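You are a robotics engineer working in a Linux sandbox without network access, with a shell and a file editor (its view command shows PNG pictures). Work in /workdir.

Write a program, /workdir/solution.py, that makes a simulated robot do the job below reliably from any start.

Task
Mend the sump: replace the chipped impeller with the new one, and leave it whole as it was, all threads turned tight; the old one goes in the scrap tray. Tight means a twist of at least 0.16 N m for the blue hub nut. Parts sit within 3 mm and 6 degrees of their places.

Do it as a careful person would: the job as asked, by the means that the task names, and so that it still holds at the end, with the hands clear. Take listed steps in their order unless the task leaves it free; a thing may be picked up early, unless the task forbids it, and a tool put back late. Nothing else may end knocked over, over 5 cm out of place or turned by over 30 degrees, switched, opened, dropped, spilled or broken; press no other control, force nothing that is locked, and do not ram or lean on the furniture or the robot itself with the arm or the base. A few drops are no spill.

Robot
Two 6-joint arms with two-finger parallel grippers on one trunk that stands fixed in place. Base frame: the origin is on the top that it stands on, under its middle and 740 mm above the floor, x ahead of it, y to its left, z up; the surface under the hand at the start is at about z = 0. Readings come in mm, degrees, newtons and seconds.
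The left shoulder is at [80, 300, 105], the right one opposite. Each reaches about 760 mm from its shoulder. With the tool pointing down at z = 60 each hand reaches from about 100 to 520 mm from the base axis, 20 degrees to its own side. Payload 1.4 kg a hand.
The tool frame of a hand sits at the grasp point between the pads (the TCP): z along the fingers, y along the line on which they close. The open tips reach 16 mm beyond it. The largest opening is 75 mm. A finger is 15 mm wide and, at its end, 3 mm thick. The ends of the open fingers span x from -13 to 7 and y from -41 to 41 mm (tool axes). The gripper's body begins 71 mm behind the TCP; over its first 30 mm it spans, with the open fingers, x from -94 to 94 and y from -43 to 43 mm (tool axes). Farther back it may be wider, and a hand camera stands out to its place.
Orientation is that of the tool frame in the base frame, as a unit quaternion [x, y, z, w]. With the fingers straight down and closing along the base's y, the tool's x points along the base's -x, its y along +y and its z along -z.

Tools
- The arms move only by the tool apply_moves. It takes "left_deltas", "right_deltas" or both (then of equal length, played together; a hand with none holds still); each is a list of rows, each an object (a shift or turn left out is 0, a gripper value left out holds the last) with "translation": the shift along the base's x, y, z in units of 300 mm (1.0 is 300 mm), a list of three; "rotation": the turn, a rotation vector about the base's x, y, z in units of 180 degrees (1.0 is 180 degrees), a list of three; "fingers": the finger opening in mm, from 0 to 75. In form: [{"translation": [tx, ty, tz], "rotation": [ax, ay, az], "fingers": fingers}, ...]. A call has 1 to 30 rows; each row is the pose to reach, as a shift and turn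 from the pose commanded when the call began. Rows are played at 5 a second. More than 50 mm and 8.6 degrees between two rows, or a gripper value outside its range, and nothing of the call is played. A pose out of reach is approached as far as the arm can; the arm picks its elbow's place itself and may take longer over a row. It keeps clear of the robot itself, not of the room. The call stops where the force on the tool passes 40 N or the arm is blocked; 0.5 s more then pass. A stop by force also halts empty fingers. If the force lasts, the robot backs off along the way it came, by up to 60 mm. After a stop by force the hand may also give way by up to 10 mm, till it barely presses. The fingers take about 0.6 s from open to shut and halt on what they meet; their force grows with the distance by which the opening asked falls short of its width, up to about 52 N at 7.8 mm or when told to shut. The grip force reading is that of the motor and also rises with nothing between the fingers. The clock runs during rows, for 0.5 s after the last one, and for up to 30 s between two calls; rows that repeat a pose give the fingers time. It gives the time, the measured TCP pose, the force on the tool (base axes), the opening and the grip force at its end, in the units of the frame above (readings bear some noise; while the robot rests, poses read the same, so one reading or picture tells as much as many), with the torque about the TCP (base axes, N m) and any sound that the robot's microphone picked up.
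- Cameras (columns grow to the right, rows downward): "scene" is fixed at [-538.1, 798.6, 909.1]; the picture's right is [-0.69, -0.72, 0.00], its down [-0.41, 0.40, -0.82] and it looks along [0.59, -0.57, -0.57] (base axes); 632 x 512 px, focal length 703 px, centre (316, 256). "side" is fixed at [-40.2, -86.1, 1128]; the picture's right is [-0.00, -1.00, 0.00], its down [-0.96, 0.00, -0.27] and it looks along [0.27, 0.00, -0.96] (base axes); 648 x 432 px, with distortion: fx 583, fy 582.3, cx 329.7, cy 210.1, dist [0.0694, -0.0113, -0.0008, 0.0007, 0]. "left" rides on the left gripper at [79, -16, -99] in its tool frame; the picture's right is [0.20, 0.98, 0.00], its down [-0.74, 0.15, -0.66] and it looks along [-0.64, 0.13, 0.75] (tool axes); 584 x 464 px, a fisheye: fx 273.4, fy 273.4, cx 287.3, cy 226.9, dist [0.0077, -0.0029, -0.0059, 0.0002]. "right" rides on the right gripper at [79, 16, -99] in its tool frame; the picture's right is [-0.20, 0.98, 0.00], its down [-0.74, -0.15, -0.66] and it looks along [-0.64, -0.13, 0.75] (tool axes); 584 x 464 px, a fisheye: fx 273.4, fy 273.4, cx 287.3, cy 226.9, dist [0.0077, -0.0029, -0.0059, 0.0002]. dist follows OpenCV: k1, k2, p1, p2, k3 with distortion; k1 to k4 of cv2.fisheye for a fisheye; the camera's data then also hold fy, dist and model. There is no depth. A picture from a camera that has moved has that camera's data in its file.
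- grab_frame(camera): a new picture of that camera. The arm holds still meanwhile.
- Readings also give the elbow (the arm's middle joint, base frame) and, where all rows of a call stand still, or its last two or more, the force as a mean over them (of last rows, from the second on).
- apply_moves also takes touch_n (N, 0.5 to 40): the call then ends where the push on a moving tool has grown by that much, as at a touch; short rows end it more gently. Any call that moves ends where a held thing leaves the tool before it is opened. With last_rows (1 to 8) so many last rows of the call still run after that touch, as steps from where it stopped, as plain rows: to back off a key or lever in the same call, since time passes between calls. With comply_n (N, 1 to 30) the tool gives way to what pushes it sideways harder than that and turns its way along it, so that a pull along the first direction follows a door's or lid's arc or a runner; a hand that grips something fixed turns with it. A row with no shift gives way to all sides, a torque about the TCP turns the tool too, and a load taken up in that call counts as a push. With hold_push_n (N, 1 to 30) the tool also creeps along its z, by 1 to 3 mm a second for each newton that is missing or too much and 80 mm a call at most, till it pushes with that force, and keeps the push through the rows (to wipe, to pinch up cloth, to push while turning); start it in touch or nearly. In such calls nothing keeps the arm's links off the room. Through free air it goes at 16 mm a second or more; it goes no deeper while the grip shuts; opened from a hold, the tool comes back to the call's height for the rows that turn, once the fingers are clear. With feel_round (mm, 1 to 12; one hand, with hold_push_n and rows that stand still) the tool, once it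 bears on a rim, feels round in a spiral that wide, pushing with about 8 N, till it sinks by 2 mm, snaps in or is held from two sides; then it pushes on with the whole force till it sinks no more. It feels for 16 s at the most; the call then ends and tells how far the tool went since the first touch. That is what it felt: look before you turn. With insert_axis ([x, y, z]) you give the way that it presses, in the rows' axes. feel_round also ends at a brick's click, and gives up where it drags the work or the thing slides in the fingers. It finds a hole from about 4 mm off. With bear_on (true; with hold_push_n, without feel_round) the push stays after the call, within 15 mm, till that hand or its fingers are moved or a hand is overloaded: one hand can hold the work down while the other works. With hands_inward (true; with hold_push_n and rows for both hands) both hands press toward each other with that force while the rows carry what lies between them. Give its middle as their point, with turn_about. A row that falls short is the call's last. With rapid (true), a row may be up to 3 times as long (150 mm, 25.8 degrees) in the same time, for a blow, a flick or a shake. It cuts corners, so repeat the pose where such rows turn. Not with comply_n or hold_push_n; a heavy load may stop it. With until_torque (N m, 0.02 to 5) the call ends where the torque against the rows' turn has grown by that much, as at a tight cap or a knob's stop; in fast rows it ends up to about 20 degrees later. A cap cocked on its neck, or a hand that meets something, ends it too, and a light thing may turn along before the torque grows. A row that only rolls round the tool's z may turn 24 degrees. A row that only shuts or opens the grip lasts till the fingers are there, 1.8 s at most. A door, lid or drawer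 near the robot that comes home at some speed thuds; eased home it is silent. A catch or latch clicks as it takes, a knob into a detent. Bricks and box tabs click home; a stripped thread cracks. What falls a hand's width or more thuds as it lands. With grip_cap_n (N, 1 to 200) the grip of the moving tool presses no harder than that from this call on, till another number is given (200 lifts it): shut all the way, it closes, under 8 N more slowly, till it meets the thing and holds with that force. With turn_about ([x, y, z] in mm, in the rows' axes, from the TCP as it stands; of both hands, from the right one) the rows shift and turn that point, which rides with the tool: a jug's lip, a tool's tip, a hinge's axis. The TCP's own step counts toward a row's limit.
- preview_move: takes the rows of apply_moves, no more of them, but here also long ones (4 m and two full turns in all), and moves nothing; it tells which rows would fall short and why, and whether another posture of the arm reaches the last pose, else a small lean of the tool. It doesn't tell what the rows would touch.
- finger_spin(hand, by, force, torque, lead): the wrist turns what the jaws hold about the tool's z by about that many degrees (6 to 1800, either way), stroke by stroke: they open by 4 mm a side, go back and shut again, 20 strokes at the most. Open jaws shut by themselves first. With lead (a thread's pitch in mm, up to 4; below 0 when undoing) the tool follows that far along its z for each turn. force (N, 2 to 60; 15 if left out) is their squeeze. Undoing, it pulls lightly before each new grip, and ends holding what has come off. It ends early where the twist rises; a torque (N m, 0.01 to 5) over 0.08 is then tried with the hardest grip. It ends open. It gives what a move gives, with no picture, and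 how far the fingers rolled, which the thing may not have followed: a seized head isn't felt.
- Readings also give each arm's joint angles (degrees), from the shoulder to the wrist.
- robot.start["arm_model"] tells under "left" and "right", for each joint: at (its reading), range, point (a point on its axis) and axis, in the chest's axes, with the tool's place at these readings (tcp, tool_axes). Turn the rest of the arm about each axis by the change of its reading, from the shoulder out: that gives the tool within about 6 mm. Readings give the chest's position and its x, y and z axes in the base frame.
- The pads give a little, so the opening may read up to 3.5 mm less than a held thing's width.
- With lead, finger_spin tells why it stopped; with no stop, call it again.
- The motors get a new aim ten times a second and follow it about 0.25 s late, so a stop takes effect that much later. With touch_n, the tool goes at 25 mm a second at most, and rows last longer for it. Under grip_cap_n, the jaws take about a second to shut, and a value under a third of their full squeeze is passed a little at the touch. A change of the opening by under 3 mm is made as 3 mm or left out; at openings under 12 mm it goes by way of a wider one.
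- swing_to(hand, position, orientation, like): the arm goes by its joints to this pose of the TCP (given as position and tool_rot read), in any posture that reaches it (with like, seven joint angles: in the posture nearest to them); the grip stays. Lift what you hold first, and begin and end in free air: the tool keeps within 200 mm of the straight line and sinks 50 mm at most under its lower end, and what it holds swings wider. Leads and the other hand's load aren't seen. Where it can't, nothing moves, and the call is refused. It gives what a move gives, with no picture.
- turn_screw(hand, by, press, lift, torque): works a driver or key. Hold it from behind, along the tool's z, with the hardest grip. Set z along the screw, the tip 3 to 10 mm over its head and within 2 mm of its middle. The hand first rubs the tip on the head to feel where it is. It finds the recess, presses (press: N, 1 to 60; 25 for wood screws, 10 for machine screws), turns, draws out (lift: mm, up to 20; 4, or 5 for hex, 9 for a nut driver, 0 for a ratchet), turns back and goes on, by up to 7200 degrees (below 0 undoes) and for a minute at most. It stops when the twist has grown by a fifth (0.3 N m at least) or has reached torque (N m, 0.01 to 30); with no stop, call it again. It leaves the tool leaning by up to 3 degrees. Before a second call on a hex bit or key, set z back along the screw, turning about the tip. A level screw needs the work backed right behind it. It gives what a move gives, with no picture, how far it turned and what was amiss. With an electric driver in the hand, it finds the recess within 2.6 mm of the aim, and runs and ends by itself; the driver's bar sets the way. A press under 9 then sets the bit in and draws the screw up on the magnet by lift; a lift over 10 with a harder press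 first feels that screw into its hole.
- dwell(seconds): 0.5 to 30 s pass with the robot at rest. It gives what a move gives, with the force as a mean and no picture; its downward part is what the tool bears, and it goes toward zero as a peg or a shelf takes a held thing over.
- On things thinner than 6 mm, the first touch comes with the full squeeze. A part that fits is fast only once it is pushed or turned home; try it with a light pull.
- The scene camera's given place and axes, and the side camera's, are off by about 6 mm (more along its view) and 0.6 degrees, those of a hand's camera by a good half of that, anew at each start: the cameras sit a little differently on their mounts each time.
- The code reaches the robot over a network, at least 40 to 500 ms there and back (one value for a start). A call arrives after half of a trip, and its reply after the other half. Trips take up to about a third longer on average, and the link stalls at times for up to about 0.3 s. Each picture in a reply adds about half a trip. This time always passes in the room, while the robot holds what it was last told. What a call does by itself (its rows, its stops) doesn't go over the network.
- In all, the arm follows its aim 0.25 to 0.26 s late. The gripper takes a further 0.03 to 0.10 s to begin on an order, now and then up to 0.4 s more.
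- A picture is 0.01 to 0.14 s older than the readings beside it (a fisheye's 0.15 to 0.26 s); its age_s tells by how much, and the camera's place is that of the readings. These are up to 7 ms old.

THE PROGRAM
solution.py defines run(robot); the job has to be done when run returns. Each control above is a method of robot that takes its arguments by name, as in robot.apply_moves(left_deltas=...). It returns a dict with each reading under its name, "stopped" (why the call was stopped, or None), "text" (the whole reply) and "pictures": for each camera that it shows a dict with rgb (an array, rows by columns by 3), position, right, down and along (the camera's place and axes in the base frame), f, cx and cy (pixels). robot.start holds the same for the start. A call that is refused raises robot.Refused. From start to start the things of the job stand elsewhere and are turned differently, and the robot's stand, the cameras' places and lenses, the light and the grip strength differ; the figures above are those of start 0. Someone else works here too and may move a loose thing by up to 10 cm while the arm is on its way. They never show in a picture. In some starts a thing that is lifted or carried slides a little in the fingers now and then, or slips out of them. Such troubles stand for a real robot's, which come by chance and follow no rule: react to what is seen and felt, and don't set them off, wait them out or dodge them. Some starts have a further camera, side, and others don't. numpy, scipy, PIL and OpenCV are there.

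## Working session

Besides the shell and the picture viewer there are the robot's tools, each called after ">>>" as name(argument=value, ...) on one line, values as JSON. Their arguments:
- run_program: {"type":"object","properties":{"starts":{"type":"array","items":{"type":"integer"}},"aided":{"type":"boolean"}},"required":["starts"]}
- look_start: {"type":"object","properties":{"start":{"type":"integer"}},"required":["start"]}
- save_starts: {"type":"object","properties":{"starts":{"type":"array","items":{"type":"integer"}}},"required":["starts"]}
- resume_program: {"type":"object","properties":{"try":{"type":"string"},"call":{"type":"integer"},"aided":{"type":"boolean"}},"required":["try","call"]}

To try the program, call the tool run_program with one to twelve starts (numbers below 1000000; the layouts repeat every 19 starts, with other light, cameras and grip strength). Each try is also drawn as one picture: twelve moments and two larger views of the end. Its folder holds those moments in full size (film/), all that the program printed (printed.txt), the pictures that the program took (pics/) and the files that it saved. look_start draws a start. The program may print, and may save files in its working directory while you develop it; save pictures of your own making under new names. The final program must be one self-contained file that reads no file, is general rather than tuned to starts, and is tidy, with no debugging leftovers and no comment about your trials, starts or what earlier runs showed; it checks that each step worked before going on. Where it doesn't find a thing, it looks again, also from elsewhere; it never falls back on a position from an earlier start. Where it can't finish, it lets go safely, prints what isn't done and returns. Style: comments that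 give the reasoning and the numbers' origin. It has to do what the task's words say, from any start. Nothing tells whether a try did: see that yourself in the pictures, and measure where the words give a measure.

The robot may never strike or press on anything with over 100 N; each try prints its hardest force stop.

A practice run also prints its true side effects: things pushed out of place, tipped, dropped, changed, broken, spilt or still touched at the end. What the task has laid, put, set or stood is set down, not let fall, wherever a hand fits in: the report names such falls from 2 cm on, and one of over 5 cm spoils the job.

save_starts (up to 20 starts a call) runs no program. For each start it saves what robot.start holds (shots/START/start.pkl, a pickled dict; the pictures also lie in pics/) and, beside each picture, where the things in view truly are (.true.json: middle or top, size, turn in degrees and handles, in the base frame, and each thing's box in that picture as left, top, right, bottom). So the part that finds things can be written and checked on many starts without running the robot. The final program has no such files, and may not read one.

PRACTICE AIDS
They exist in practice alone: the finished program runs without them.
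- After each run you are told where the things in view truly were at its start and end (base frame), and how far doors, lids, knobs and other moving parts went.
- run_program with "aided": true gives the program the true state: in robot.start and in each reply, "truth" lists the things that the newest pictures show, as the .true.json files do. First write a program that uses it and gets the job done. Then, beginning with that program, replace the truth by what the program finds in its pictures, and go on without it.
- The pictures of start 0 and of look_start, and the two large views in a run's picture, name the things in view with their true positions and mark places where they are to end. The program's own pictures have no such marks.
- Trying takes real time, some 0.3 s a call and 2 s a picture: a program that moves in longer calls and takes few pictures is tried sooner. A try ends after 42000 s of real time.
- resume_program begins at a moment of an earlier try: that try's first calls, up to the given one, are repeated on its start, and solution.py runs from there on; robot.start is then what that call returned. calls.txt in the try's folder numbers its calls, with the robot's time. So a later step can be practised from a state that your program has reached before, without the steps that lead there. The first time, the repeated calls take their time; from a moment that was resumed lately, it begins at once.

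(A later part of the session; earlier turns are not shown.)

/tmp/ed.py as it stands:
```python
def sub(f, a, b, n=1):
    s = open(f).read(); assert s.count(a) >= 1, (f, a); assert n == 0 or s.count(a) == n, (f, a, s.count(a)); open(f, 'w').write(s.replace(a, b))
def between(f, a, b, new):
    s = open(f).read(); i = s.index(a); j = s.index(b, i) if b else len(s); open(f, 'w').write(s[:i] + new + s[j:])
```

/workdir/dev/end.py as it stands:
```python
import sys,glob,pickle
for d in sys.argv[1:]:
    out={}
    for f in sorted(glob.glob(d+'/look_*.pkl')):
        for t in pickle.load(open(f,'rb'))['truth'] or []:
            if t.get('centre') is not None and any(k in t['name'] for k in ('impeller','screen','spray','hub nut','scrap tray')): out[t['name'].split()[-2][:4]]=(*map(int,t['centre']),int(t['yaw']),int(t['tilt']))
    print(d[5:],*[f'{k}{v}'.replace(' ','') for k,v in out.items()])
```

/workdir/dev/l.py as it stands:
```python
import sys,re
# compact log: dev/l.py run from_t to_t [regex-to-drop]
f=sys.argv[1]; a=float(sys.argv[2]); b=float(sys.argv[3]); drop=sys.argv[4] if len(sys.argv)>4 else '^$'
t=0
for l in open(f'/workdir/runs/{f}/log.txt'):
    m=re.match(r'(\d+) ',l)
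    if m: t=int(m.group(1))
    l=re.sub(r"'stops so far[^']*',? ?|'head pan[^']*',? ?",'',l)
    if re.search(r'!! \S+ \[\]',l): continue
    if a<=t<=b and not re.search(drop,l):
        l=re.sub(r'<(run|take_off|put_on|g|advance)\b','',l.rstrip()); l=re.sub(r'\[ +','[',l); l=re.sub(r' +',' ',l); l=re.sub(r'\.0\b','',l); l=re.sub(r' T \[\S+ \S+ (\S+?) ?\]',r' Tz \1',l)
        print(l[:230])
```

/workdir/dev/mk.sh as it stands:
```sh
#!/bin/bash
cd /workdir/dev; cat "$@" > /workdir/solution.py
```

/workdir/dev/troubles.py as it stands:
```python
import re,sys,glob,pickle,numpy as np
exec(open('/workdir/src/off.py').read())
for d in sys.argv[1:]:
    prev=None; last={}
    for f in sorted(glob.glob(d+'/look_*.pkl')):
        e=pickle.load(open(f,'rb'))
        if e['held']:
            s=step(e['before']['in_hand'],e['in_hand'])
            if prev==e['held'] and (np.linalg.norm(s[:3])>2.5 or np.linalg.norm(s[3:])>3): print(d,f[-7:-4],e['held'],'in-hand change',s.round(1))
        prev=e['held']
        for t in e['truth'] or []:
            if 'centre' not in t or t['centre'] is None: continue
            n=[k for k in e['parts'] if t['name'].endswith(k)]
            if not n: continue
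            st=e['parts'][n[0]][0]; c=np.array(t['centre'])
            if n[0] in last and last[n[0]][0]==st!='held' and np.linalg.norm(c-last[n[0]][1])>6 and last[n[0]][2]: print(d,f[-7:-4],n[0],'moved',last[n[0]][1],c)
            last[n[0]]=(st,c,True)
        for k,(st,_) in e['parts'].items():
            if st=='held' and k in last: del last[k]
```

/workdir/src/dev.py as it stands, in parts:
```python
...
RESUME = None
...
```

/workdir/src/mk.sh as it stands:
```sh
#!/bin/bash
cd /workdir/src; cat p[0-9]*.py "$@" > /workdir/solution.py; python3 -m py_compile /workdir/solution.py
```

>>> run_program(starts=[1,2,5,6,7,8,9,12,13,14,15,17], aided=true)

```text
start 1: the program ran to its end; ended at 1057 s after 608 calls; force stops 0; side effects: none; picture: runs/029_start1/film.png
truly, at the start (base frame, mm): new impeller middle [311.0, 137.0, 11.0], turned -41.0 degrees; filter screen middle [233.0, -40.0, 83.0], turned -90.0 degrees; spare spray arm middle [233.0, -40.0, 104.0], turned -90.0 degrees; blue hub nut middle [233.0, -40.0, 125.0], turned -90.0 degrees; scrap tray top [238.0, -238.0, 4.0], turned 103.0 degrees; scrap tray middle [238.0, -238.0, 13.0], turned -77.0 degrees; white key cap middle [298.0, 350.0, 14.0], turned -95.0 degrees; sump leaflet middle [478.0, -366.0, 133.0], turned -86.0 degrees; thumb nut middle [368.0, 440.0, 8.0], turned -90.0 degrees; purple key cap middle [298.0, 410.0, 14.0], turned -85.0 degrees; red key cap middle [298.0, 470.0, 14.0], turned -100.0 degrees; thumb nut middle [368.0, 510.0, 8.0], turned -90.0 degrees; panel fascia middle [183.0, 375.0, 21.0], turned -92.0 degrees; green key cap middle [298.0, 530.0, 14.0], turned -80.0 degrees; panel leaflet middle [522.0, 700.0, 133.0], turned -90.0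 degrees
truly, at the end (base frame, mm): new impeller middle [233.0, -86.0, 58.0], turned 4.0 degrees; debris cup middle [233.0, 6.0, 57.0], turned -90.0 degrees; filter screen middle [232.0, -40.0, 83.0], turned -90.0 degrees; spare spray arm middle [233.0, -40.0, 104.0], turned -90.0 degrees; blue hub nut middle [233.0, -40.0, 125.0], turned 26.0 degrees; chipped impeller middle [240.0, -239.0, 15.0], turned -92.0 degrees; scrap tray top [238.0, -238.0, 4.0], turned 103.0 degrees; white key cap middle [298.0, 350.0, 14.0], turned -95.0 degrees; purple key cap middle [298.0, 410.0, 14.0], turned -85.0 degrees; panel fascia middle [183.0, 375.0, 21.0], turned -92.0 degrees; red key cap middle [298.0, 470.0, 14.0], turned -100.0 degrees; scrap tray middle [238.0, -238.0, 13.0], turned -77.0 degrees; thumb nut middle [368.0, 440.0, 8.0], turned -90.0 degrees; sump leaflet middle [479.0, -365.0, 133.0], turned -86.0 degrees; green key cap middle [298.0, 530.0, 14.0], turned -80.0 degrees; thumb nut middle [368.0, 510.0, 8.0], turned -90.0 degrees
The sump is mended.

start 2: the program ran to its end; ended at 877 s after 567 calls; force stops 0; side effects: none; picture: runs/029_start2/film.png
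truly, at the start (base frame, mm): new impeller middle [248.0, 273.0, 11.0], turned 157.0 degrees; filter screen middle [283.0, 60.0, 83.0], turned -90.0 degrees; spare spray arm middle [283.0, 60.0, 104.0], turned -90.0 degrees; blue hub nut middle [283.0, 60.0, 125.0], turned -90.0 degrees; scrap tray top [245.0, -247.0, 4.0], turned 63.0 degrees; sump leaflet middle [552.0, -264.0, 133.0], turned -86.0 degrees; white key cap middle [348.0, 450.0, 14.0], turned -95.0 degrees; scrap tray middle [245.0, -247.0, 13.0], turned -117.0 degrees; purple key cap middle [348.0, 510.0, 14.0], turned -85.0 degrees; panel fascia middle [233.0, 475.0, 21.0], turned -92.0 degrees; thumb nut middle [418.0, 540.0, 8.0], turned -90.0 degrees; red key cap middle [348.0, 570.0, 14.0], turned -100.0 degrees; thumb nut middle [418.0, 610.0, 8.0], turned -90.0 degrees; green key cap middle [348.0, 630.0, 14.0], turned -80.0 degrees; grey bonnet middle [173.0, -600.0, 30.0], turned -90.0 degrees
truly, at the end (base frame, mm): new impeller middle [283.0, 14.0, 58.0], turned 158.0 degrees; filter screen middle [283.0, 60.0, 83.0], turned -90.0 degrees; spare spray arm middle [283.0, 59.0, 104.0], turned -90.0 degrees; blue hub nut middle [283.0, 60.0, 125.0], turned 25.0 degrees; chipped impeller middle [247.0, -250.0, 15.0], turned -87.0 degrees; scrap tray top [245.0, -247.0, 4.0], turned 63.0 degrees; white key cap middle [348.0, 450.0, 14.0], turned -95.0 degrees; panel fascia middle [233.0, 475.0, 21.0], turned -92.0 degrees; scrap tray middle [245.0, -247.0, 13.0], turned -117.0 degrees; purple key cap middle [348.0, 510.0, 14.0], turned -85.0 degrees; thumb nut middle [418.0, 540.0, 8.0], turned -90.0 degrees; sump leaflet middle [552.0, -264.0, 133.0], turned -86.0 degrees; grey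 bonnet middle [173.0, -600.0, 30.0], turned -90.0 degrees; green key cap middle [348.0, 630.0, 14.0], turned -80.0 degrees; thumb nut middle [418.0, 610.0, 8.0], turned -90.0 degrees; steel plunger middle [83.0, -618.0, 25.0], turned -90.0 degrees
The sump is mended.

start 5: the program ran to its end; ended at 1116 s after 661 calls; force stops 0; side effects: none; picture: runs/029_start5/film.png
truly, at the start (base frame, mm): new impeller middle [64.0, 130.0, 11.0], turned 98.0 degrees; filter screen middle [233.0, 10.0, 83.0], turned -90.0 degrees; spare spray arm middle [233.0, 10.0, 104.0], turned -90.0 degrees; blue hub nut middle [233.0, 10.0, 125.0], turned -90.0 degrees; scrap tray top [238.0, -254.0, 4.0], turned 110.0 degrees; scrap tray middle [238.0, -254.0, 13.0], turned -70.0 degrees; white key cap middle [298.0, 400.0, 14.0], turned -95.0 degrees; sump leaflet middle [471.0, -210.0, 133.0], turned -88.0 degrees; purple key cap middle [298.0, 460.0, 14.0], turned -85.0 degrees; thumb nut middle [368.0, 490.0, 8.0], turned -90.0 degrees; panel fascia middle [183.0, 425.0, 21.0], turned -92.0 degrees; red key cap middle [298.0, 520.0, 14.0], turned -100.0 degrees; thumb nut middle [368.0, 560.0, 8.0], turned -90.0 degrees; green key cap middle [298.0, 580.0, 14.0], turned -80.0 degrees
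truly, at the end (base frame, mm): new impeller middle [233.0, -36.0, 58.0], turned 97.0 degrees; filter screen middle [233.0, 10.0, 83.0], turned -90.0 degrees; spare spray arm middle [233.0, 10.0, 104.0], turned -91.0 degrees; blue hub nut middle [233.0, 10.0, 125.0], turned -37.0 degrees; chipped impeller middle [239.0, -254.0, 15.0], turned -84.0 degrees; scrap tray top [238.0, -254.0, 4.0], turned 110.0 degrees; white key cap middle [298.0, 400.0, 14.0], turned -95.0 degrees; panel fascia middle [183.0, 425.0, 21.0], turned -92.0 degrees; purple key cap middle [298.0, 460.0, 14.0], turned -85.0 degrees; scrap tray middle [238.0, -254.0, 13.0], turned -70.0 degrees; sump leaflet middle [471.0, -210.0, 133.0], turned -88.0 degrees; grey bonnet middle [123.0, -650.0, 30.0], turned -90.0 degrees; steel plunger middle [33.0, -668.0, 25.0], turned -90.0 degrees; grey bonnet middle [123.0, -735.0, 30.0], turned -90.0 degrees
The sump is mended.

start 6: the program ran to its end; ended at 1058 s after 588 calls; force stops 0; side effects: none; picture: runs/029_start6/film.png
truly, at the start (base frame, mm): new impeller middle [176.0, 212.0, 11.0], turned 53.0 degrees; filter screen middle [283.0, 60.0, 83.0], turned -90.0 degrees; spare spray arm middle [283.0, 60.0, 104.0], turned -90.0 degrees; blue hub nut middle [283.0, 60.0, 125.0], turned -90.0 degrees; scrap tray top [233.0, -224.0, 4.0], turned 61.0 degrees; sump leaflet middle [549.0, -280.0, 133.0], turned -88.0 degrees; white key cap middle [348.0, 450.0, 14.0], turned -95.0 degrees; scrap tray middle [233.0, -224.0, 13.0], turned -119.0 degrees; purple key cap middle [348.0, 510.0, 14.0], turned -85.0 degrees; panel fascia middle [233.0, 475.0, 21.0], turned -92.0 degrees; thumb nut middle [418.0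, 540.0, 8.0], turned -90.0 degrees; red key cap middle [348.0, 570.0, 14.0], turned -100.0 degrees; thumb nut middle [418.0, 610.0, 8.0], turned -90.0 degrees; green key cap middle [348.0, 630.0, 14.0], turned -80.0 degrees; grey bonnet middle [173.0, -600.0, 30.0], turned -90.0 degrees
truly, at the end (base frame, mm): new impeller middle [283.0, 14.0, 58.0], turned 83.0 degrees; filter screen middle [283.0, 60.0, 83.0], turned -90.0 degrees; spare spray arm middle [283.0, 61.0, 104.0], turned -90.0 degrees; blue hub nut middle [283.0, 60.0, 125.0], turned 3.0 degrees; chipped impeller middle [233.0, -228.0, 15.0], turned -75.0 degrees; scrap tray top [233.0, -224.0, 4.0], turned 60.0 degrees; panel fascia middle [233.0, 475.0, 21.0], turned -92.0 degrees; white key cap middle [348.0, 450.0, 14.0], turned -95.0 degrees; scrap tray middle [233.0, -224.0, 13.0], turned -120.0 degrees; purple key cap middle [348.0, 510.0, 14.0], turned -85.0 degrees; red key cap middle [348.0, 570.0, 14.0], turned -100.0 degrees; sump leaflet middle [549.0, -280.0, 133.0], turned -88.0 degrees; thumb nut middle [418.0, 540.0, 8.0], turned -90.0 degrees; grey bonnet middle [173.0, -600.0, 30.0], turned -90.0 degrees; green key cap middle [348.0, 630.0, 14.0], turned -80.0 degrees; thumb nut middle [418.0, 610.0, 8.0], turned -90.0 degrees
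The sump is mended.

start 7: the program ran to its end; ended at 1028 s after 597 calls; force stops 0; side effects: none; picture: runs/029_start7/film.png
truly, at the start (base frame, mm): new impeller middle [224.0, 183.0, 11.0], turned -132.0 degrees; filter screen middle [233.0, 10.0, 83.0], turned -90.0 degrees; spare spray arm middle [233.0, 10.0, 104.0], turned -90.0 degrees; blue hub nut middle [233.0, 10.0, 125.0], turned -90.0 degrees; scrap tray top [234.0, -231.0, 4.0], turned 85.0 degrees; sump leaflet middle [478.0, -322.0, 133.0], turned -95.0 degrees; white key cap middle [298.0, 400.0, 14.0], turned -95.0 degrees; scrap tray middle [234.0, -231.0, 13.0], turned -95.0 degrees; purple key cap middle [298.0, 460.0, 14.0], turned -85.0 degrees; thumb nut middle [368.0, 490.0, 8.0], turned -90.0 degrees; panel fascia middle [183.0, 425.0, 21.0], turned -92.0 degrees; red key cap middle [298.0, 520.0, 14.0], turned -100.0 degrees; thumb nut middle [368.0, 560.0, 8.0], turned -90.0 degrees; green key cap middle [298.0, 580.0, 14.0], turned -80.0 degrees
truly, at the end (base frame, mm): new impeller middle [233.0, -36.0, 58.0], turned 168.0 degrees; filter screen middle [234.0, 10.0, 83.0], turned -90.0 degrees; spare spray arm middle [233.0, 10.0, 104.0], turned -89.0 degrees; blue hub nut middle [233.0, 10.0, 125.0], turned -73.0 degrees; chipped impeller middle [238.0, -231.0, 15.0], turned -79.0 degrees; scrap tray top [234.0, -231.0, 4.0], turned 85.0 degrees; panel fascia middle [183.0, 425.0, 21.0], turned -92.0 degrees; purple key cap middle [298.0, 460.0, 14.0], turned -85.0 degrees; scrap tray middle [234.0, -231.0, 13.0], turned -95.0 degrees; sump leaflet middle [478.0, -322.0, 133.0], turned -95.0 degrees; red key cap middle [298.0, 520.0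, 14.0], turned -100.0 degrees; thumb nut middle [368.0, 490.0, 8.0], turned -90.0 degrees; green key cap middle [298.0, 580.0, 14.0], turned -80.0 degrees; thumb nut middle [368.0, 560.0, 8.0], turned -90.0 degrees; grey bonnet middle [123.0, -650.0, 30.0], turned -90.0 degrees; steel plunger middle [33.0, -668.0, 25.0], turned -90.0 degrees
The sump is mended.

start 8: the program ran to its end; ended at 1236 s after 583 calls; force stops 0; side effects: none; picture: runs/029_start8/film.png
truly, at the start (base frame, mm): new impeller middle [100.0, 114.0, 11.0], turned -22.0 degrees; filter screen middle [333.0, 10.0, 83.0], turned -90.0 degrees; spare spray arm middle [333.0, 10.0, 104.0], turned -90.0 degrees; blue hub nut middle [333.0, 10.0, 125.0], turned -90.0 degrees; scrap tray top [297.0, -162.0, 4.0], turned 87.0 degrees; white key cap middle [398.0, 400.0, 14.0], turned -95.0 degrees; purple key cap middle [398.0, 460.0, 14.0], turned -85.0 degrees; panel fascia middle [283.0, 425.0, 21.0], turned -92.0 degrees; scrap tray middle [297.0, -162.0, 13.0], turned -93.0 degrees; sump leaflet middle [603.0, -225.0, 133.0], turned -94.0 degrees; thumb nut middle [468.0, 490.0, 8.0], turned -90.0 degrees; red key cap middle [398.0, 520.0, 14.0], turned -100.0 degrees; thumb nut middle [468.0, 560.0, 8.0], turned -90.0 degrees; green key cap middle [398.0, 580.0, 14.0], turned -80.0 degrees; grey bonnet middle [223.0, -650.0, 30.0], turned -90.0 degrees
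truly, at the end (base frame, mm): new impeller middle [333.0, -36.0, 58.0], turned -96.0 degrees; filter screen middle [334.0, 10.0, 83.0], turned -90.0 degrees; spare spray arm middle [334.0, 10.0, 104.0], turned -90.0 degrees; blue hub nut middle [333.0, 10.0, 125.0], turned 14.0 degrees; chipped impeller middle [297.0, -163.0, 15.0], turned -78.0 degrees; scrap tray top [297.0, -162.0, 4.0], turned 87.0 degrees; panel fascia middle [283.0, 425.0, 21.0], turned -92.0 degrees; white key cap middle [398.0, 400.0, 14.0], turned -95.0 degrees; purple key cap middle [398.0, 460.0, 14.0], turned -85.0 degrees; scrap tray middle [297.0, -162.0, 13.0], turned -93.0 degrees; red key cap middle [398.0, 520.0, 14.0], turned -100.0 degrees; thumb nut middle [468.0, 490.0, 8.0], turned -90.0 degrees; green key cap middle [398.0, 580.0, 14.0], turned -80.0 degrees; thumb nut middle [468.0, 560.0, 8.0], turned -90.0 degrees; grey bonnet middle [223.0, -650.0, 30.0], turned -90.0 degrees; sump leaflet middle [603.0, -225.0, 133.0], turned -94.0 degrees
The sump is mended.

start 9: the program ran to its end; ended at 2098 s after 1440 calls; force stops 0; side effects: hub nut is still touched; picture: runs/029_start9/film.png
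truly, at the start (base frame, mm): new impeller middle [143.0, 201.0, 11.0], turned 73.0 degrees; filter screen middle [333.0, 10.0, 83.0], turned -90.0 degrees; spare spray arm middle [333.0, 10.0, 104.0], turned -90.0 degrees; blue hub nut middle [333.0, 10.0, 125.0], turned -90.0 degrees; scrap tray top [387.0, -288.0, 4.0], turned 90.0 degrees; scrap tray middle [387.0, -288.0, 13.0], turned -90.0 degrees; white key cap middle [398.0, 400.0, 14.0], turned -95.0 degrees; sump leaflet middle [579.0, -276.0, 133.0], turned -93.0 degrees; purple key cap middle [398.0, 460.0, 14.0], turned -85.0 degrees; panel fascia middle [283.0, 425.0, 21.0], turned -92.0 degrees; thumb nut middle [468.0, 490.0, 8.0], turned -90.0 degrees; red key cap middle [398.0, 520.0, 14.0], turned -100.0 degrees; thumb nut middle [468.0, 560.0, 8.0], turned -90.0 degrees; green key cap middle [398.0, 580.0, 14.0], turned -80.0 degrees; grey bonnet middle [223.0, -650.0, 30.0], turned -90.0 degrees
truly, at the end (base frame, mm): new impeller middle [333.0, -36.0, 58.0], turned -15.0 degrees; filter screen middle [333.0, 10.0, 83.0], turned -90.0 degrees; spare spray arm middle [332.0, 10.0, 104.0], turned -90.0 degrees; blue hub nut middle [333.0, 10.0, 133.0], turned 153.0 degrees; chipped impeller middle [390.0, -288.0, 15.0], turned -106.0 degrees; scrap tray top [387.0, -288.0, 4.0], turned 90.0 degrees; panel fascia middle [283.0, 425.0, 21.0], turned -92.0 degrees; white key cap middle [398.0, 400.0, 14.0], turned -95.0 degrees; purple key cap middle [398.0, 460.0, 14.0], turned -85.0 degrees; thumb nut middle [468.0, 490.0, 8.0], turned -90.0 degrees; scrap tray middle [387.0, -288.0, 13.0], turned -90.0 degrees; sump leaflet middle [579.0, -276.0, 133.0], turned -93.0 degrees
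Trying again: the new impeller does not go home.
Trying again: the new impeller does not go home.
Trying again: the new impeller sticks on its way down.
Trying again: the new impeller sticks on its way down.
Trying again: the new impeller sticks on its way down.
Trying again: the spray arm slipped out of the right hand.
^^^^^^^^^^^^^^^^^^^^^^^^^^^
  File "solution.py", line 1706, in _logged_play
    try: return _play(self, aims, *a, **kw)
                ~~~~~^^^^^^^^^^^^^^^^^^^^^^
  File "solution.py", line 942, in play
    reply = self.bench.call('apply_moves', **{f'{self.name}_deltas': rows}, **options)
  File "solution.py", line 1700, in _logged_call
    _guard()
    ~~~~~~^^
  File "solution.py", line 1694, in _guard
    if time.time() - _t0 > 2700 or _previews[0] > 1500: raise _Kill('dev guard')
                                                        ^^^^^^^^^^^^^^^^^^^^^^^^
<run_path>._Kill: dev guard

start 12: the program ran to its end; ended at 1204 s after 624 calls; force stops 0; side effects: none; picture: runs/029_start12/film.png
truly, at the start (base frame, mm): new impeller middle [28.0, 124.0, 11.0], turned -43.0 degrees; filter screen middle [233.0, 60.0, 83.0], turned -90.0 degrees; spare spray arm middle [233.0, 60.0, 104.0], turned -90.0 degrees; blue hub nut middle [233.0, 60.0, 125.0], turned -90.0 degrees; scrap tray top [292.0, -211.0, 4.0], turned 71.0 degrees; sump leaflet middle [516.0, -243.0, 133.0], turned -90.0 degrees; scrap tray middle [292.0, -211.0, 13.0], turned -109.0 degrees; white key cap middle [298.0, 450.0, 14.0], turned -95.0 degrees; purple key cap middle [298.0, 510.0, 14.0], turned -85.0 degrees; thumb nut middle [368.0, 540.0, 8.0], turned -90.0 degrees; panel fascia middle [183.0, 475.0, 21.0], turned -92.0 degrees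; red key cap middle [298.0, 570.0, 14.0], turned -100.0 degrees; thumb nut middle [368.0, 610.0, 8.0], turned -90.0 degrees; green key cap middle [298.0, 630.0, 14.0], turned -80.0 degrees; grey bonnet middle [123.0, -600.0, 30.0], turned -90.0 degrees
truly, at the end (base frame, mm): new impeller middle [233.0, 14.0, 58.0], turned -118.0 degrees; filter screen middle [233.0, 60.0, 83.0], turned -83.0 degrees; spare spray arm middle [233.0, 60.0, 104.0], turned -90.0 degrees; blue hub nut middle [233.0, 60.0, 125.0], turned 34.0 degrees; chipped impeller middle [294.0, -213.0, 15.0], turned -79.0 degrees; scrap tray top [292.0, -211.0, 4.0], turned 71.0 degrees; white key cap middle [298.0, 450.0, 14.0], turned -95.0 degrees; panel fascia middle [183.0, 475.0, 21.0], turned -92.0 degrees; scrap tray middle [292.0, -211.0, 13.0], turned -109.0 degrees; purple key cap middle [298.0, 510.0, 14.0], turned -85.0 degrees; thumb nut middle [368.0, 540.0, 8.0], turned -90.0 degrees; red key cap middle [298.0, 570.0, 14.0], turned -100.0 degrees; sump leaflet middle [516.0, -243.0, 133.0], turned -90.0 degrees; green key cap middle [298.0, 630.0, 14.0], turned -80.0 degrees; thumb nut middle [368.0, 610.0, 8.0], turned -90.0 degrees; grey bonnet middle [123.0, -600.0, 30.0], turned -90.0 degrees
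The sump is mended.

start 13: the program ran to its end; ended at 1131 s after 866 calls; force stops 0; side effects: none; picture: runs/029_start13/film.png
truly, at the start (base frame, mm): new impeller middle [21.0, 173.0, 11.0], turned 14.0 degrees; filter screen middle [333.0, 110.0, 83.0], turned -90.0 degrees; spare spray arm middle [333.0, 110.0, 104.0], turned -90.0 degrees; blue hub nut middle [333.0, 110.0, 125.0], turned -90.0 degrees; scrap tray top [360.0, -156.0, 4.0], turned 61.0 degrees; scrap tray middle [360.0, -156.0, 13.0], turned -119.0 degrees; sump leaflet middle [563.0, -146.0, 133.0], turned -94.0 degrees; white key cap middle [398.0, 500.0, 14.0], turned -95.0 degrees; panel fascia middle [283.0, 525.0, 21.0], turned -92.0 degrees; purple key cap middle [398.0, 560.0, 14.0], turned -85.0 degrees; thumb nut middle [468.0, 590.0, 8.0], turned -90.0 degrees; grey bonnet middle [223.0, -550.0, 30.0], turned -90.0 degrees; red key cap middle [398.0, 620.0, 14.0], turned -100.0 degrees; thumb nut middle [468.0, 660.0, 8.0], turned -90.0 degrees; steel plunger middle [133.0, -568.0, 25.0], turned -90.0 degrees; grey bonnet middle [223.0, -635.0, 30.0], turned -90.0 degrees
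truly, at the end (base frame, mm): new impeller middle [333.0, 64.0, 58.0], turned 28.0 degrees; filter screen middle [334.0, 110.0, 83.0], turned -90.0 degrees; spare spray arm middle [334.0, 110.0, 104.0], turned -90.0 degrees; blue hub nut middle [333.0, 110.0, 125.0], turned 12.0 degrees; chipped impeller middle [359.0, -159.0, 15.0], turned -75.0 degrees; scrap tray top [360.0, -156.0, 4.0], turned 61.0 degrees; panel fascia middle [283.0, 525.0, 21.0], turned -92.0 degrees; white key cap middle [398.0, 500.0, 14.0], turned -95.0 degrees; grey bonnet middle [223.0, -550.0, 30.0], turned -90.0 degrees; scrap tray middle [360.0, -156.0, 13.0], turned -119.0 degrees; purple key cap middle [398.0, 560.0, 14.0], turned -85.0 degrees; steel plunger middle [133.0, -568.0, 25.0], turned -90.0 degrees; plunger block middle [133.0, -590.0, 8.0], turned -90.0 degrees; grey bonnet middle [223.0, -635.0, 30.0], turned -90.0 degrees; steel plunger middle [133.0, -612.0, 25.0], turned -90.0 degrees; red key cap middle [398.0, 620.0, 14.0], turned -100.0 degrees
The sump is mended.

start 14: the program ran to its end; ended at 957 s after 559 calls; force stops 0; side effects: none; picture: runs/029_start14/film.png
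truly, at the start (base frame, mm): new impeller middle [170.0, 231.0, 11.0], turned -55.0 degrees; filter screen middle [283.0, 60.0, 83.0], turned -90.0 degrees; spare spray arm middle [283.0, 60.0, 104.0], turned -90.0 degrees; blue hub nut middle [283.0, 60.0, 125.0], turned -90.0 degrees; scrap tray top [243.0, -229.0, 4.0], turned 111.0 degrees; sump leaflet middle [526.0, -180.0, 133.0], turned -83.0 degrees; white key cap middle [348.0, 450.0, 14.0], turned -95.0 degrees; scrap tray middle [243.0, -229.0, 13.0], turned -69.0 degrees; purple key cap middle [348.0, 510.0, 14.0], turned -85.0 degrees; panel fascia middle [233.0, 475.0, 21.0], turned -92.0 degrees; thumb nut middle [418.0, 540.0, 8.0], turned -90.0 degrees; red key cap middle [348.0, 570.0, 14.0], turned -100.0 degrees; thumb nut middle [418.0, 610.0, 8.0], turned -90.0 degrees; green key cap middle [348.0, 630.0, 14.0], turned -80.0 degrees; grey bonnet middle [173.0, -600.0, 30.0], turned -90.0 degrees
truly, at the end (base frame, mm): new impeller middle [283.0, 14.0, 58.0], turned -129.0 degrees; filter screen middle [283.0, 60.0, 83.0], turned -90.0 degrees; spare spray arm middle [284.0, 60.0, 104.0], turned -90.0 degrees; blue hub nut middle [283.0, 60.0, 125.0], turned 25.0 degrees; chipped impeller middle [245.0, -233.0, 15.0], turned -85.0 degrees; scrap tray top [243.0, -229.0, 4.0], turned 111.0 degrees; white key cap middle [348.0, 450.0, 14.0], turned -95.0 degrees; panel fascia middle [233.0, 475.0, 21.0], turned -92.0 degrees; scrap tray middle [243.0, -229.0, 13.0], turned -69.0 degrees; purple key cap middle [348.0, 510.0, 14.0], turned -85.0 degrees; red key cap middle [348.0, 570.0, 14.0], turned -100.0 degrees; thumb nut middle [418.0, 540.0, 8.0], turned -90.0 degrees; grey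 bonnet middle [173.0, -600.0, 30.0], turned -90.0 degrees; sump leaflet middle [526.0, -180.0, 133.0], turned -83.0 degrees; green key cap middle [348.0, 630.0, 14.0], turned -80.0 degrees; thumb nut middle [418.0, 610.0, 8.0], turned -90.0 degrees
The sump is mended.

start 15: the program ran to its end; ended at 959 s after 579 calls; force stops 0; side effects: none; picture: runs/029_start15/film.png
truly, at the start (base frame, mm): new impeller middle [219.0, 171.0, 11.0], turned 75.0 degrees; filter screen middle [283.0, 10.0, 83.0], turned -90.0 degrees; spare spray arm middle [283.0, 10.0, 104.0], turned -90.0 degrees; blue hub nut middle [283.0, 10.0, 125.0], turned -90.0 degrees; scrap tray top [258.0, -183.0, 4.0], turned 104.0 degrees; sump leaflet middle [541.0, -321.0, 133.0], turned -86.0 degrees; white key cap middle [348.0, 400.0, 14.0], turned -95.0 degrees; purple key cap middle [348.0, 460.0, 14.0], turned -85.0 degrees; scrap tray middle [258.0, -183.0, 13.0], turned -76.0 degrees; thumb nut middle [418.0, 490.0, 8.0], turned -90.0 degrees; panel fascia middle [233.0, 425.0, 21.0], turned -92.0 degrees; red key cap middle [348.0, 520.0, 14.0], turned -100.0 degrees; thumb nut middle [418.0, 560.0, 8.0], turned -90.0 degrees; green key cap middle [348.0, 580.0, 14.0], turned -80.0 degrees; grey bonnet middle [173.0, -650.0, 30.0], turned -90.0 degrees
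truly, at the end (base frame, mm): new impeller middle [283.0, -36.0, 58.0], turned 29.0 degrees; filter screen middle [283.0, 9.0, 83.0], turned -90.0 degrees; spare spray arm middle [283.0, 10.0, 104.0], turned -90.0 degrees; blue hub nut middle [283.0, 10.0, 125.0], turned 8.0 degrees; chipped impeller middle [262.0, -186.0, 15.0], turned -76.0 degrees; scrap tray top [258.0, -183.0, 4.0], turned 104.0 degrees; panel fascia middle [233.0, 425.0, 21.0], turned -92.0 degrees; white key cap middle [348.0, 400.0, 14.0], turned -95.0 degrees; purple key cap middle [348.0, 460.0, 14.0], turned -85.0 degrees; scrap tray middle [258.0, -183.0, 13.0], turned -76.0 degrees; thumb nut middle [418.0, 490.0, 8.0], turned -90.0 degrees; sump leaflet middle [541.0, -321.0, 133.0], turned -86.0 degrees; grey bonnet middle [173.0, -650.0, 30.0], turned -90.0 degrees; steel plunger middle [83.0, -668.0, 25.0], turned -90.0 degrees; plunger block middle [83.0, -690.0, 8.0], turned -90.0 degrees; grey bonnet middle [173.0, -735.0, 30.0], turned -90.0 degrees
The sump is mended.

start 17: the program ran to its end; ended at 1174 s after 618 calls; force stops 0; side effects: none; picture: runs/029_start17/film.png
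truly, at the start (base frame, mm): new impeller middle [97.0, 154.0, 11.0], turned 62.0 degrees; filter screen middle [233.0, 10.0, 83.0], turned -90.0 degrees; spare spray arm middle [233.0, 10.0, 104.0], turned -90.0 degrees; blue hub nut middle [233.0, 10.0, 125.0], turned -90.0 degrees; scrap tray top [285.0, -296.0, 4.0], turned 57.0 degrees; sump leaflet middle [490.0, -344.0, 133.0], turned -91.0 degrees; scrap tray middle [285.0, -296.0, 13.0], turned -123.0 degrees; white key cap middle [298.0, 400.0, 14.0], turned -95.0 degrees; purple key cap middle [298.0, 460.0, 14.0], turned -85.0 degrees; thumb nut middle [368.0, 490.0, 8.0], turned -90.0 degrees; panel fascia middle [183.0, 425.0, 21.0], turned -92.0 degrees; red key cap middle [298.0, 520.0, 14.0], turned -100.0 degrees; thumb nut middle [368.0, 560.0, 8.0], turned -90.0 degrees; green key cap middle [298.0, 580.0, 14.0], turned -80.0 degrees
truly, at the end (base frame, mm): new impeller middle [233.0, -36.0, 58.0], turned 32.0 degrees; filter screen middle [234.0, 10.0, 83.0], turned -90.0 degrees; spare spray arm middle [233.0, 10.0, 104.0], turned -90.0 degrees; blue hub nut middle [233.0, 10.0, 125.0], turned 14.0 degrees; chipped impeller middle [286.0, -299.0, 15.0], turned -108.0 degrees; scrap tray top [285.0, -296.0, 4.0], turned 57.0 degrees; white key cap middle [298.0, 400.0, 14.0], turned -95.0 degrees; scrap tray middle [285.0, -296.0, 13.0], turned -123.0 degrees; panel fascia middle [183.0, 425.0, 21.0], turned -92.0 degrees; purple key cap middle [298.0, 460.0, 14.0], turned -85.0 degrees; sump leaflet middle [490.0, -344.0, 133.0], turned -91.0 degrees; red key cap middle [298.0, 520.0, 14.0], turned -100.0 degrees; green key cap middle [298.0, 580.0, 14.0], turned -80.0 degrees;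 thumb nut middle [368.0, 560.0, 8.0], turned -90.0 degrees; grey bonnet middle [123.0, -650.0, 30.0], turned -90.0 degrees; steel plunger middle [33.0, -668.0, 25.0], turned -90.0 degrees
The sump is mended.
```

```bash
cd /workdir
cp /tmp/ed.py dev/ed.py; (cd src; tar czf ../dev/bak/src_029.tgz *.py mk.sh); for s in 1 2 5 6 7 8 12 13 14 15 17; do echo "$s: $(grep STEP runs/029_start$s/log.txt | grep -A30 'put_on new' | sed 's/STEP *//; s/[0-9]* c[0-9]* //; s/ left//; s/ right//' | tr '\n' ';' | cut -c1-330)"; done; grep STEP runs/029_start9/log.txt | sed 's/STEP *//' | tr '\n' ';'
```

```text
1: put_on new impeller;snap_on;slip_on;-> True;-> True;put_on filter screen;slip_on;-> True;put_on spray arm;slip_on;-> True;put_on hub nut;start_nut;-> True;tighten_nut;finish;
2: put_on new impeller;snap_on;slip_on;-> True;-> True;put_on filter screen;slip_on;-> True;put_on spray arm;slip_on;feel;feel -> True;-> True;put_on hub nut;start_nut;-> True;tighten_nut;finish;
5: put_on new impeller;snap_on;slip_on;feel;feel -> False;-> False;-> False;snap_on;slip_on;feel;feel -> True;-> True;-> True;put_on filter screen;slip_on;-> True;put_on spray arm;slip_on;-> True;put_on hub nut;start_nut;-> True;tighten_nut;finish;
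6: put_on new impeller;snap_on;slip_on;-> True;-> True;put_on filter screen;slip_on;-> True;put_on spray arm;slip_on;-> True;put_on hub nut;start_nut;-> True;tighten_nut;finish;
7: put_on new impeller;snap_on;slip_on;-> True;-> True;put_on filter screen;slip_on;-> True;put_on spray arm;slip_on;-> True;put_on hub nut;start_nut;-> False;start_nut;-> True;tighten_nut;finish;
8: put_on new impeller;snap_on;slip_on;-> True;-> True;put_on filter screen;slip_on;-> True;put_on spray arm;slip_on;-> True;put_on hub nut;start_nut;-> True;tighten_nut;finish;
12: put_on new impeller;snap_on;slip_on;-> True;-> True;put_on filter screen;slip_on;feel;feel -> True;-> True;put_on spray arm;slip_on;-> True;put_on hub nut;start_nut;-> True;tighten_nut;finish;
13: put_on new impeller;snap_on;slip_on;-> True;-> True;put_on filter screen;slip_on;-> True;put_on spray arm;slip_on;-> True;put_on hub nut;start_nut;-> True;tighten_nut;finish;
14: put_on new impeller;snap_on;slip_on;-> True;-> True;put_on filter screen;slip_on;-> True;put_on spray arm;slip_on;-> True;put_on hub nut;start_nut;-> True;tighten_nut;finish;
15: put_on new impeller;snap_on;slip_on;-> True;-> True;put_on filter screen;slip_on;-> True;put_on spray arm;slip_on;-> True;put_on hub nut;start_nut;-> True;tighten_nut;finish;
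17: put_on new impeller;snap_on;slip_on;-> True;-> True;put_on filter screen;slip_on;-> True;put_on spray arm;slip_on;-> True;put_on hub nut;start_nut;-> True;tighten_nut;finish;
0 c0 begin;45 c22 take_off hub nut;366 c151 take_off spray arm;408 c175 take_off filter screen;452 c198 scrap chipped impeller;500 c233 put_on new impeller;549 c276 snap_on left;549 c276 slip_on left;feel;feel -> False;-> False;-> False;612 c321 snap_on left;612 c321 slip_on left;feel;feel -> False;-> False;-> False;675 c365 snap_on left;675 c365 slip_on left;feel;feel -> False;-> False;-> False;738 c410 snap_on left;738 c410 slip_on left;feel;feel -> False;-> False;-> False;801 c455 snap_on left;801 c455 slip_on left;feel;feel -> False;-> False;-> False;836 !!!! Mishap the new impeller does not go home;836 c466 empty left;856 c482 put_on new impeller;899 c518 snap_on left;899 c518 slip_on left;feel;feel -> False;-> False;-> False;954 c553 snap_on left;954 c553 slip_on left;feel;feel -> False;-> False;-> False;1002 c579 snap_on left;1002 c579 slip_on left;feel;feel -> False;-> False;-> False;1051 c607 snap_on left;1051 c607 slip_on left;feel;feel -> False;-> False;-> False;1095 c628 snap_on left;1095 c628 slip_on left;feel;feel -> False;-> False;-> False;1130 !!!! Mishap the new impeller does not go home;1130 c639 empty left;1148 c653 put_on new impeller;1182 c678 snap_on left;1182 c678 slip_on left;feel;feel -> False;-> False;-> False;1227 c700 snap_on left;1227 c700 slip_on left;feel;feel -> False;-> False;-> False;1269 c718 snap_on left;1269 c718 slip_on left;feel;feel -> False;-> False;-> False;1319 c747 snap_on left;1319 c747 slip_on left;1322 !!!! Mishap the new impeller sticks on its way down;1322 c750 empty left;1342 c766 put_on new impeller;1383 c800 snap_on left;1383 c800 slip_on left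;feel;feel -> False;-> False;-> False;1425 c819 snap_on left;1425 c819 slip_on left;feel;feel -> False;-> False;-> False;1480 c854 snap_on left;1480 c854 slip_on left;feel;feel -> False;-> False;-> False;1537 c891 snap_on left;1537 c891 slip_on left;1539 !!!! Mishap the new impeller sticks on its way down;1539 c893 empty left;1557 c907 put_on new impeller;1598 c941 snap_on left;1598 c941 slip_on left;feel;feel -> False;-> False;-> False;1646 c966 snap_on left;1646 c966 slip_on left;feel;feel -> False;-> False;-> False;1694 c992 snap_on left;1694 c992 slip_on left;feel;feel -> False;-> False;-> False;1742 c1018 snap_on left;1742 c1018 slip_on left;1745 !!!! Mishap the new impeller sticks on its way down;1745 c1021 empty left;1766 c1039 put_on new impeller;1818 c1086 snap_on left;1818 c1086 slip_on left;-> True;-> True;1835 c1103 put_on filter screen;1886 c1144 slip_on left;-> True;1895 c1152 put_on spray arm;1920 !!!! Mishap the spray arm slipped out of the right hand;1920 c1168 search spray arm;1924 c1170 put_on spray arm;1972 c1207 slip_on right;-> True;1980 c1215 put_on hub nut;2022 c1247 start_nut right;-> True;2033 c1256 tighten_nut;2098 !!!! _Kill dev guard;
```

```bash
cd /workdir; python3 dev/l.py 029_start9 500 582 'refused' | cut -c1-200 | awk 'NR<=14 || NR%2==0 || /LOOK|STEP/' | head -60; echo ...; python3 dev/l.py 029_start9 1305 1325 | cut -c1-200 | tail -14
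```

```text
502 r travel<make_way<plan [-43.9 -366.8 179.3] yaw -15 tilt 0.1 F [1.3 -0.4 -0.7] Tz -0.02 w 28.5
504 l set_fingers<plan<reach_for [-63.4 345.6 186.2] yaw 15 tilt 5.8 F [-0.1 -0.1 -0.1] Tz -0.02 w 28.9
504 r set_fingers<plan<reach_for [-44. -366.9 179.3] yaw -15 tilt 0.1 F [2.7 0.1 1. ] Tz 0.02 w 28.5
 PLAN new impeller left from [-189. 192. -3.] to [0. -46. 47.] yaws -15 -90 tilt 6 cpu 1.6 5
510 l travel<reach_for<fetch [-190.4 192.7 89.5] yaw -15 tilt 6.1 F [2.1 -1.9 2.4] Tz 0.02 w 28.9
 LOOK 31 l True shape:0.87/116 d[0.3 -0.9 0.7 0.1 0.1 0. ] S [335.8 10.2 -1. ]
 FIND new impeller True [-189.7 191.9 -0.9] yaw -0 shape:0.88/58 d[-0.6 -0.5 1.9 -0.3 -0.4 0. ]
513 l slide<reach_for<fetch [-190.3 192.8 51.7] yaw -15 tilt 6 F [-0.8 0. 0.9] Tz 0.07 w 28.9
513 l settle<reach_for<fetch [-191.7 193.8 47. ] yaw -15 tilt 5.9 F [-0.4 0. 0.1] Tz -0.04 w 28.9
514 l settle<reach_for<fetch [-189.9 191.8 46.3] yaw -15 tilt 6.1 F [0.7 0.4 0.7] Tz -0.01 w 28.9
515 l slide<reach_for<fetch [-191. 192.1 25.2] yaw -15 tilt 6.2 F [1.9 1.1 3.1] Tz -0.04 w 28.9
517 l set_fingers<take<pick_up [-190.5 191.8 25.6] yaw -15 tilt 6.3 F [0.3 -0.3 2.4] Tz 0.01 w 14.8
518 l slide<lift<pick_up [-190.7 192.5 52.6] yaw -14 tilt 5.9 F [0.7 -1.6 -0.6] Tz 0.06 w 14.8 part [-190.1 192.5 26. ] sl 0.4 ([143, 201, 38], 73, 0)
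519 l settle<lift<pick_up [-190.9 192.1 55.8] yaw -15 tilt 5.9 F [0. -1.1 -1.8] Tz -0.01 w 14.8 part [-190.3 192. 29.3] sl 0.4 ([143, 201, 41], 73, 0)
 LOOK 32 l True shape:0.64/29 d[0.4 -0.2 -2.5 -0.2 -0.4 0. ] shape:0.86/114 d[-0.6 0.5 -0.1 0.1 0.2 0.2] S [335.6 10.2 -0.3] inhand [3. -0.2 25. ]
525 l travel<fit [-0.9 -45.6 116.2] yaw -89 tilt 7.5 F [-5. 7.7 -4. ] Tz 0.03 w 14.8 part [-1. -46. 91.1] sl 0.6 ([335, -35, 100], -2, 1)
 LOOK 33 l True shape:0.68/30 d[-0.2 0.1 -1. -0.1 -1.2 0. ] shape:0.80/82 d[1. -0.7 -1.5 -0.1 -0.8 0. ] S [335. 10.1 -0.7] inhand [3.4 -0.1 23. ]
527 l settle<fit [0.2 -47.3 106.9] yaw -90 tilt 6.6 F [-7.1 10.1 -4.1] Tz 0.04 w 14.8 part [0.2 -46.6 83.7] sl 1.9 ([336, -37, 90], -2, 0)
528 l settle<fit [0.2 -47.6 90.9] yaw -90 tilt 4.9 F [-0.9 0.6 1. ] Tz 0.03 w 14.8 part [-0. -46.2 67.7] sl 0.2 ([336, -37, 75], -3, 1)
 LOOK 34 l True shape:0.51/23 d[0.2 0.6 -0.2 0.3 1.2 -0. ] shape:0.71/75 d[0.6 -0.5 1. 0.2 -0.9 0. ] S [335.9 9.3 -2.6] inhand [7.9 0.5 15.7]
531 l settle<fit [-0.5 -49.5 85.6] yaw -90 tilt 5.9 F [4.5 -5.3 5. ] Tz -0.04 w 14.8 part [-0. -43.2 69.2] sl 1.3 ([336, -39, 70], -3, 1)
532 l settle<fit [-0.3 -48.9 85.1] yaw -90 tilt 6.4 F [2.4 -1.7 3.4] Tz 0.01 w 14.8 part [0.2 -42.7 68.6] sl 0.8 ([336, -39, 70], -3, 0)
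534 l settle<fit [-0.6 -49.7 84.8] yaw -90 tilt 6.9 F [-2.5 5. 1.8] Tz -0.03 w 14.8 part [-0.1 -43.7 68.3] sl 0.3 ([335, -39, 70], -2, 0)
535 l settle<fit [-1.4 -49.9 85.1] yaw -90 tilt 6.9 F [1.7 0.9 4.6] Tz -0.09 w 14.8 part [-1. -43.9 68.6] sl 0.3 ([335, -39, 70], -2, 0)
537 l settle<fit [-0.9 -49.4 84.4] yaw -90 tilt 6.8 F [-2.9 4.4 2.8] Tz -0.05 w 14.8 part [-0.5 -43.4 67.9] sl 0.4 ([335, -39, 70], -2, 0)
539 l settle<fit [-0.8 -49.6 85. ] yaw -90 tilt 6.9 F [3.6 -2.4 7.8] Tz -0.01 w 14.8 part [-0.3 -43.6 68.4] sl 0.3 ([335, -39, 70], -2, 1)
540 l settle<fit [-0.9 -49.4 84.7] yaw -90 tilt 7 F [2.6 -2.9 8.8] Tz -0.01 w 14.8 part [-0.4 -43.5 68.2] sl 0.2 ([335, -39, 70], -2, 1)
542 l settle<fit [-1.5 -49.9 84.7] yaw -90 tilt 7 F [-0.1 -0.3 6.4] Tz -0.03 w 14.8 part [-1. -43.9 68.2] sl 0.2 ([335, -39, 70], -2, 1)
543 l settle<fit [-1.2 -50.2 84.7] yaw -90 tilt 7.1 F [2.3 -3.2 10.1] Tz -0.04 w 14.8 part [-0.7 -44.3 68.1] sl 0.2 ([335, -39, 70], -2, 1)
545 l settle<fit [-1. -49.2 84.4] yaw -90 tilt 7.3 F [-3.4 3.6 5.5] Tz -0.01 w 14.8 part [-0.5 -43.3 67.9] sl 0.3 ([335, -39, 70], -2, 1)
546 l settle<fit [-1. -49.2 84.4] yaw -90 tilt 7.3 F [-2.5 3.8 5.4] Tz 0. w 14.8 part [-0.5 -43.3 67.9] sl 0.3 ([335, -39, 70], -2, 1)
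548 l settle<fit [-1.4 -50.1 84.4] yaw -90 tilt 7.2 F [5.2 -3.8 10. ] Tz -0.06 w 14.8 part [-0.9 -44.2 67.9] sl 0.3 ([335, -39, 70], -2, 1)
STEP 549 c276 snap_on left
STEP 549 c276 slip_on left
550 l slide<lower<slip_on [-0.4 -49.1 84.5] yaw -90 tilt 7.4 F [1.1 -1.5 9. ] Tz -0.02 w 14.8 part [0.2 -43.3 67.9] sl 0.7 ([335, -39, 70], -2, 1)
STEP feel
554 l feel_in<slip_on [-0.9 -49.2 84.9] yaw -90 tilt 6.9 F [-0.9 1.2 2.6] Tz 0.01 w 14.8 part [-0.3 -43.2 68.4] sl 0.5 ([335, -39, 70], -2, 1)
560 l feel_in<slip_on [0.7 -48.6 85.4] yaw -90 tilt 6.9 F [2.8 -4.6 5. ] Tz 0.02 w 14.8 part [1.2 -42.6 68.8] sl 0.5 ([335, -39, 70], -3, 0)
567 l feel_in<slip_on [-1.1 -49.6 85.3] yaw -90 tilt 7 F [-3.3 4.5 1.2] Tz -0.03 w 14.8 part [-0.5 -43.6 68.7] sl 0.7 ([335, -39, 70], -3, 1)
574 l feel_in<slip_on [1. -48.3 85.5] yaw -90 tilt 6.7 F [2.9 -4. 5.4] Tz 0.03 w 14.8 part [1.5 -42.3 69. ] sl 0.7 ([335, -40, 70], -3, 0)
581 l feel_in<slip_on [-1.4 -50.5 85.2] yaw -90 tilt 6.8 F [-2.6 4.2 1.8] Tz -0.09 w 14.8 part [-0.7 -44.5 68.7] sl 0.9 ([335, -40, 70], -3, 1)
...
1316 l settle<fit [-0.6 -47.2 85.3] yaw -90 tilt 4.9 F [2. -3.2 2.7] Tz 0.02 w 14.8 part [-0.7 -45.8 62.2] sl 0.3 ([334, -37, 70], -10, 1)
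1317 l settle<fit [0.1 -47. 85.7] yaw -90 tilt 5 F [2.4 -0.5 2. ] Tz -0.01 w 14.8 part [-0. -45.7 62.6] sl 0.4 ([334, -37, 70], -10, 1)
1318 l settle<fit [-1.2 -45.8 84.6] yaw -90 tilt 4.6 F [-3. 3.5 -1.6] Tz -0.02 w 14.8 part [-1.4 -44.4 61.6] sl 0.1 ([333, -36, 69], -10, 1)
1319 l settle<fit [-0.7 -46. 84.6] yaw -90 tilt 4.6 F [-1.6 3. -0.8] Tz 0.02 w 14.8 part [-0.9 -44.5 61.6] sl 0 ([333, -36, 69], -10, 1)
STEP 1319 c747 snap_on left
STEP 1319 c747 slip_on left
1320 l slide<lower<slip_on [-1.3 -46.7 75.3] yaw -90 tilt 4.9 F [4.1 -4.6 5.5] Tz 0.02 w 14.8 part [-1.5 -45.3 52.3] sl 0.3 ([333, -36, 59], -10, 1)
1321 l slide<lower<slip_on [-0.6 -46.3 74.7] yaw -90 tilt 5 F [2.4 -3.7 6.4] Tz 0.03 w 14.8 part [-0.8 -45. 51.7] sl 0.4 ([333, -36, 59], -10, 1)
1322 l slide<lower<slip_on [-1.4 -46.5 74.6] yaw -90 tilt 5 F [3.5 -4.2 8. ] Tz 0.03 w 14.8 part [-1.5 -45.2 51.6] sl 0.4 ([333, -36, 59], -10, 1)
STEP 1322 !!!! Mishap the new impeller sticks on its way down
STEP 1322 c750 empty left
1322 l relax<comes_up<empty [-1.4 -46.6 75.3] yaw -90 tilt 5.1 F [0.4 -1.1 2.9] Tz 0. w 14.8 part [-1.5 -45.3 52.3] sl 0.5 ([333, -36, 59], -10, 1)
1323 l comes_up<empty [-2.1 -45.6 81.8] yaw -90 tilt 4.9 F [-3.1 3.6 -3.1] Tz -0.01 w 14.8 part [-2.3 -44.3 58.8] sl 0.2 ([333, -36, 66], -10, 1)
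1324 l slide<lift<empty [-2.9 -44.6 103. ] yaw -90 tilt 4.9 F [-2.8 4. -2.1] Tz -0.06 w 14.8 part [-3.1 -43.2 80. ] sl 0.2 ([332, -34, 87], -10, 1)
```

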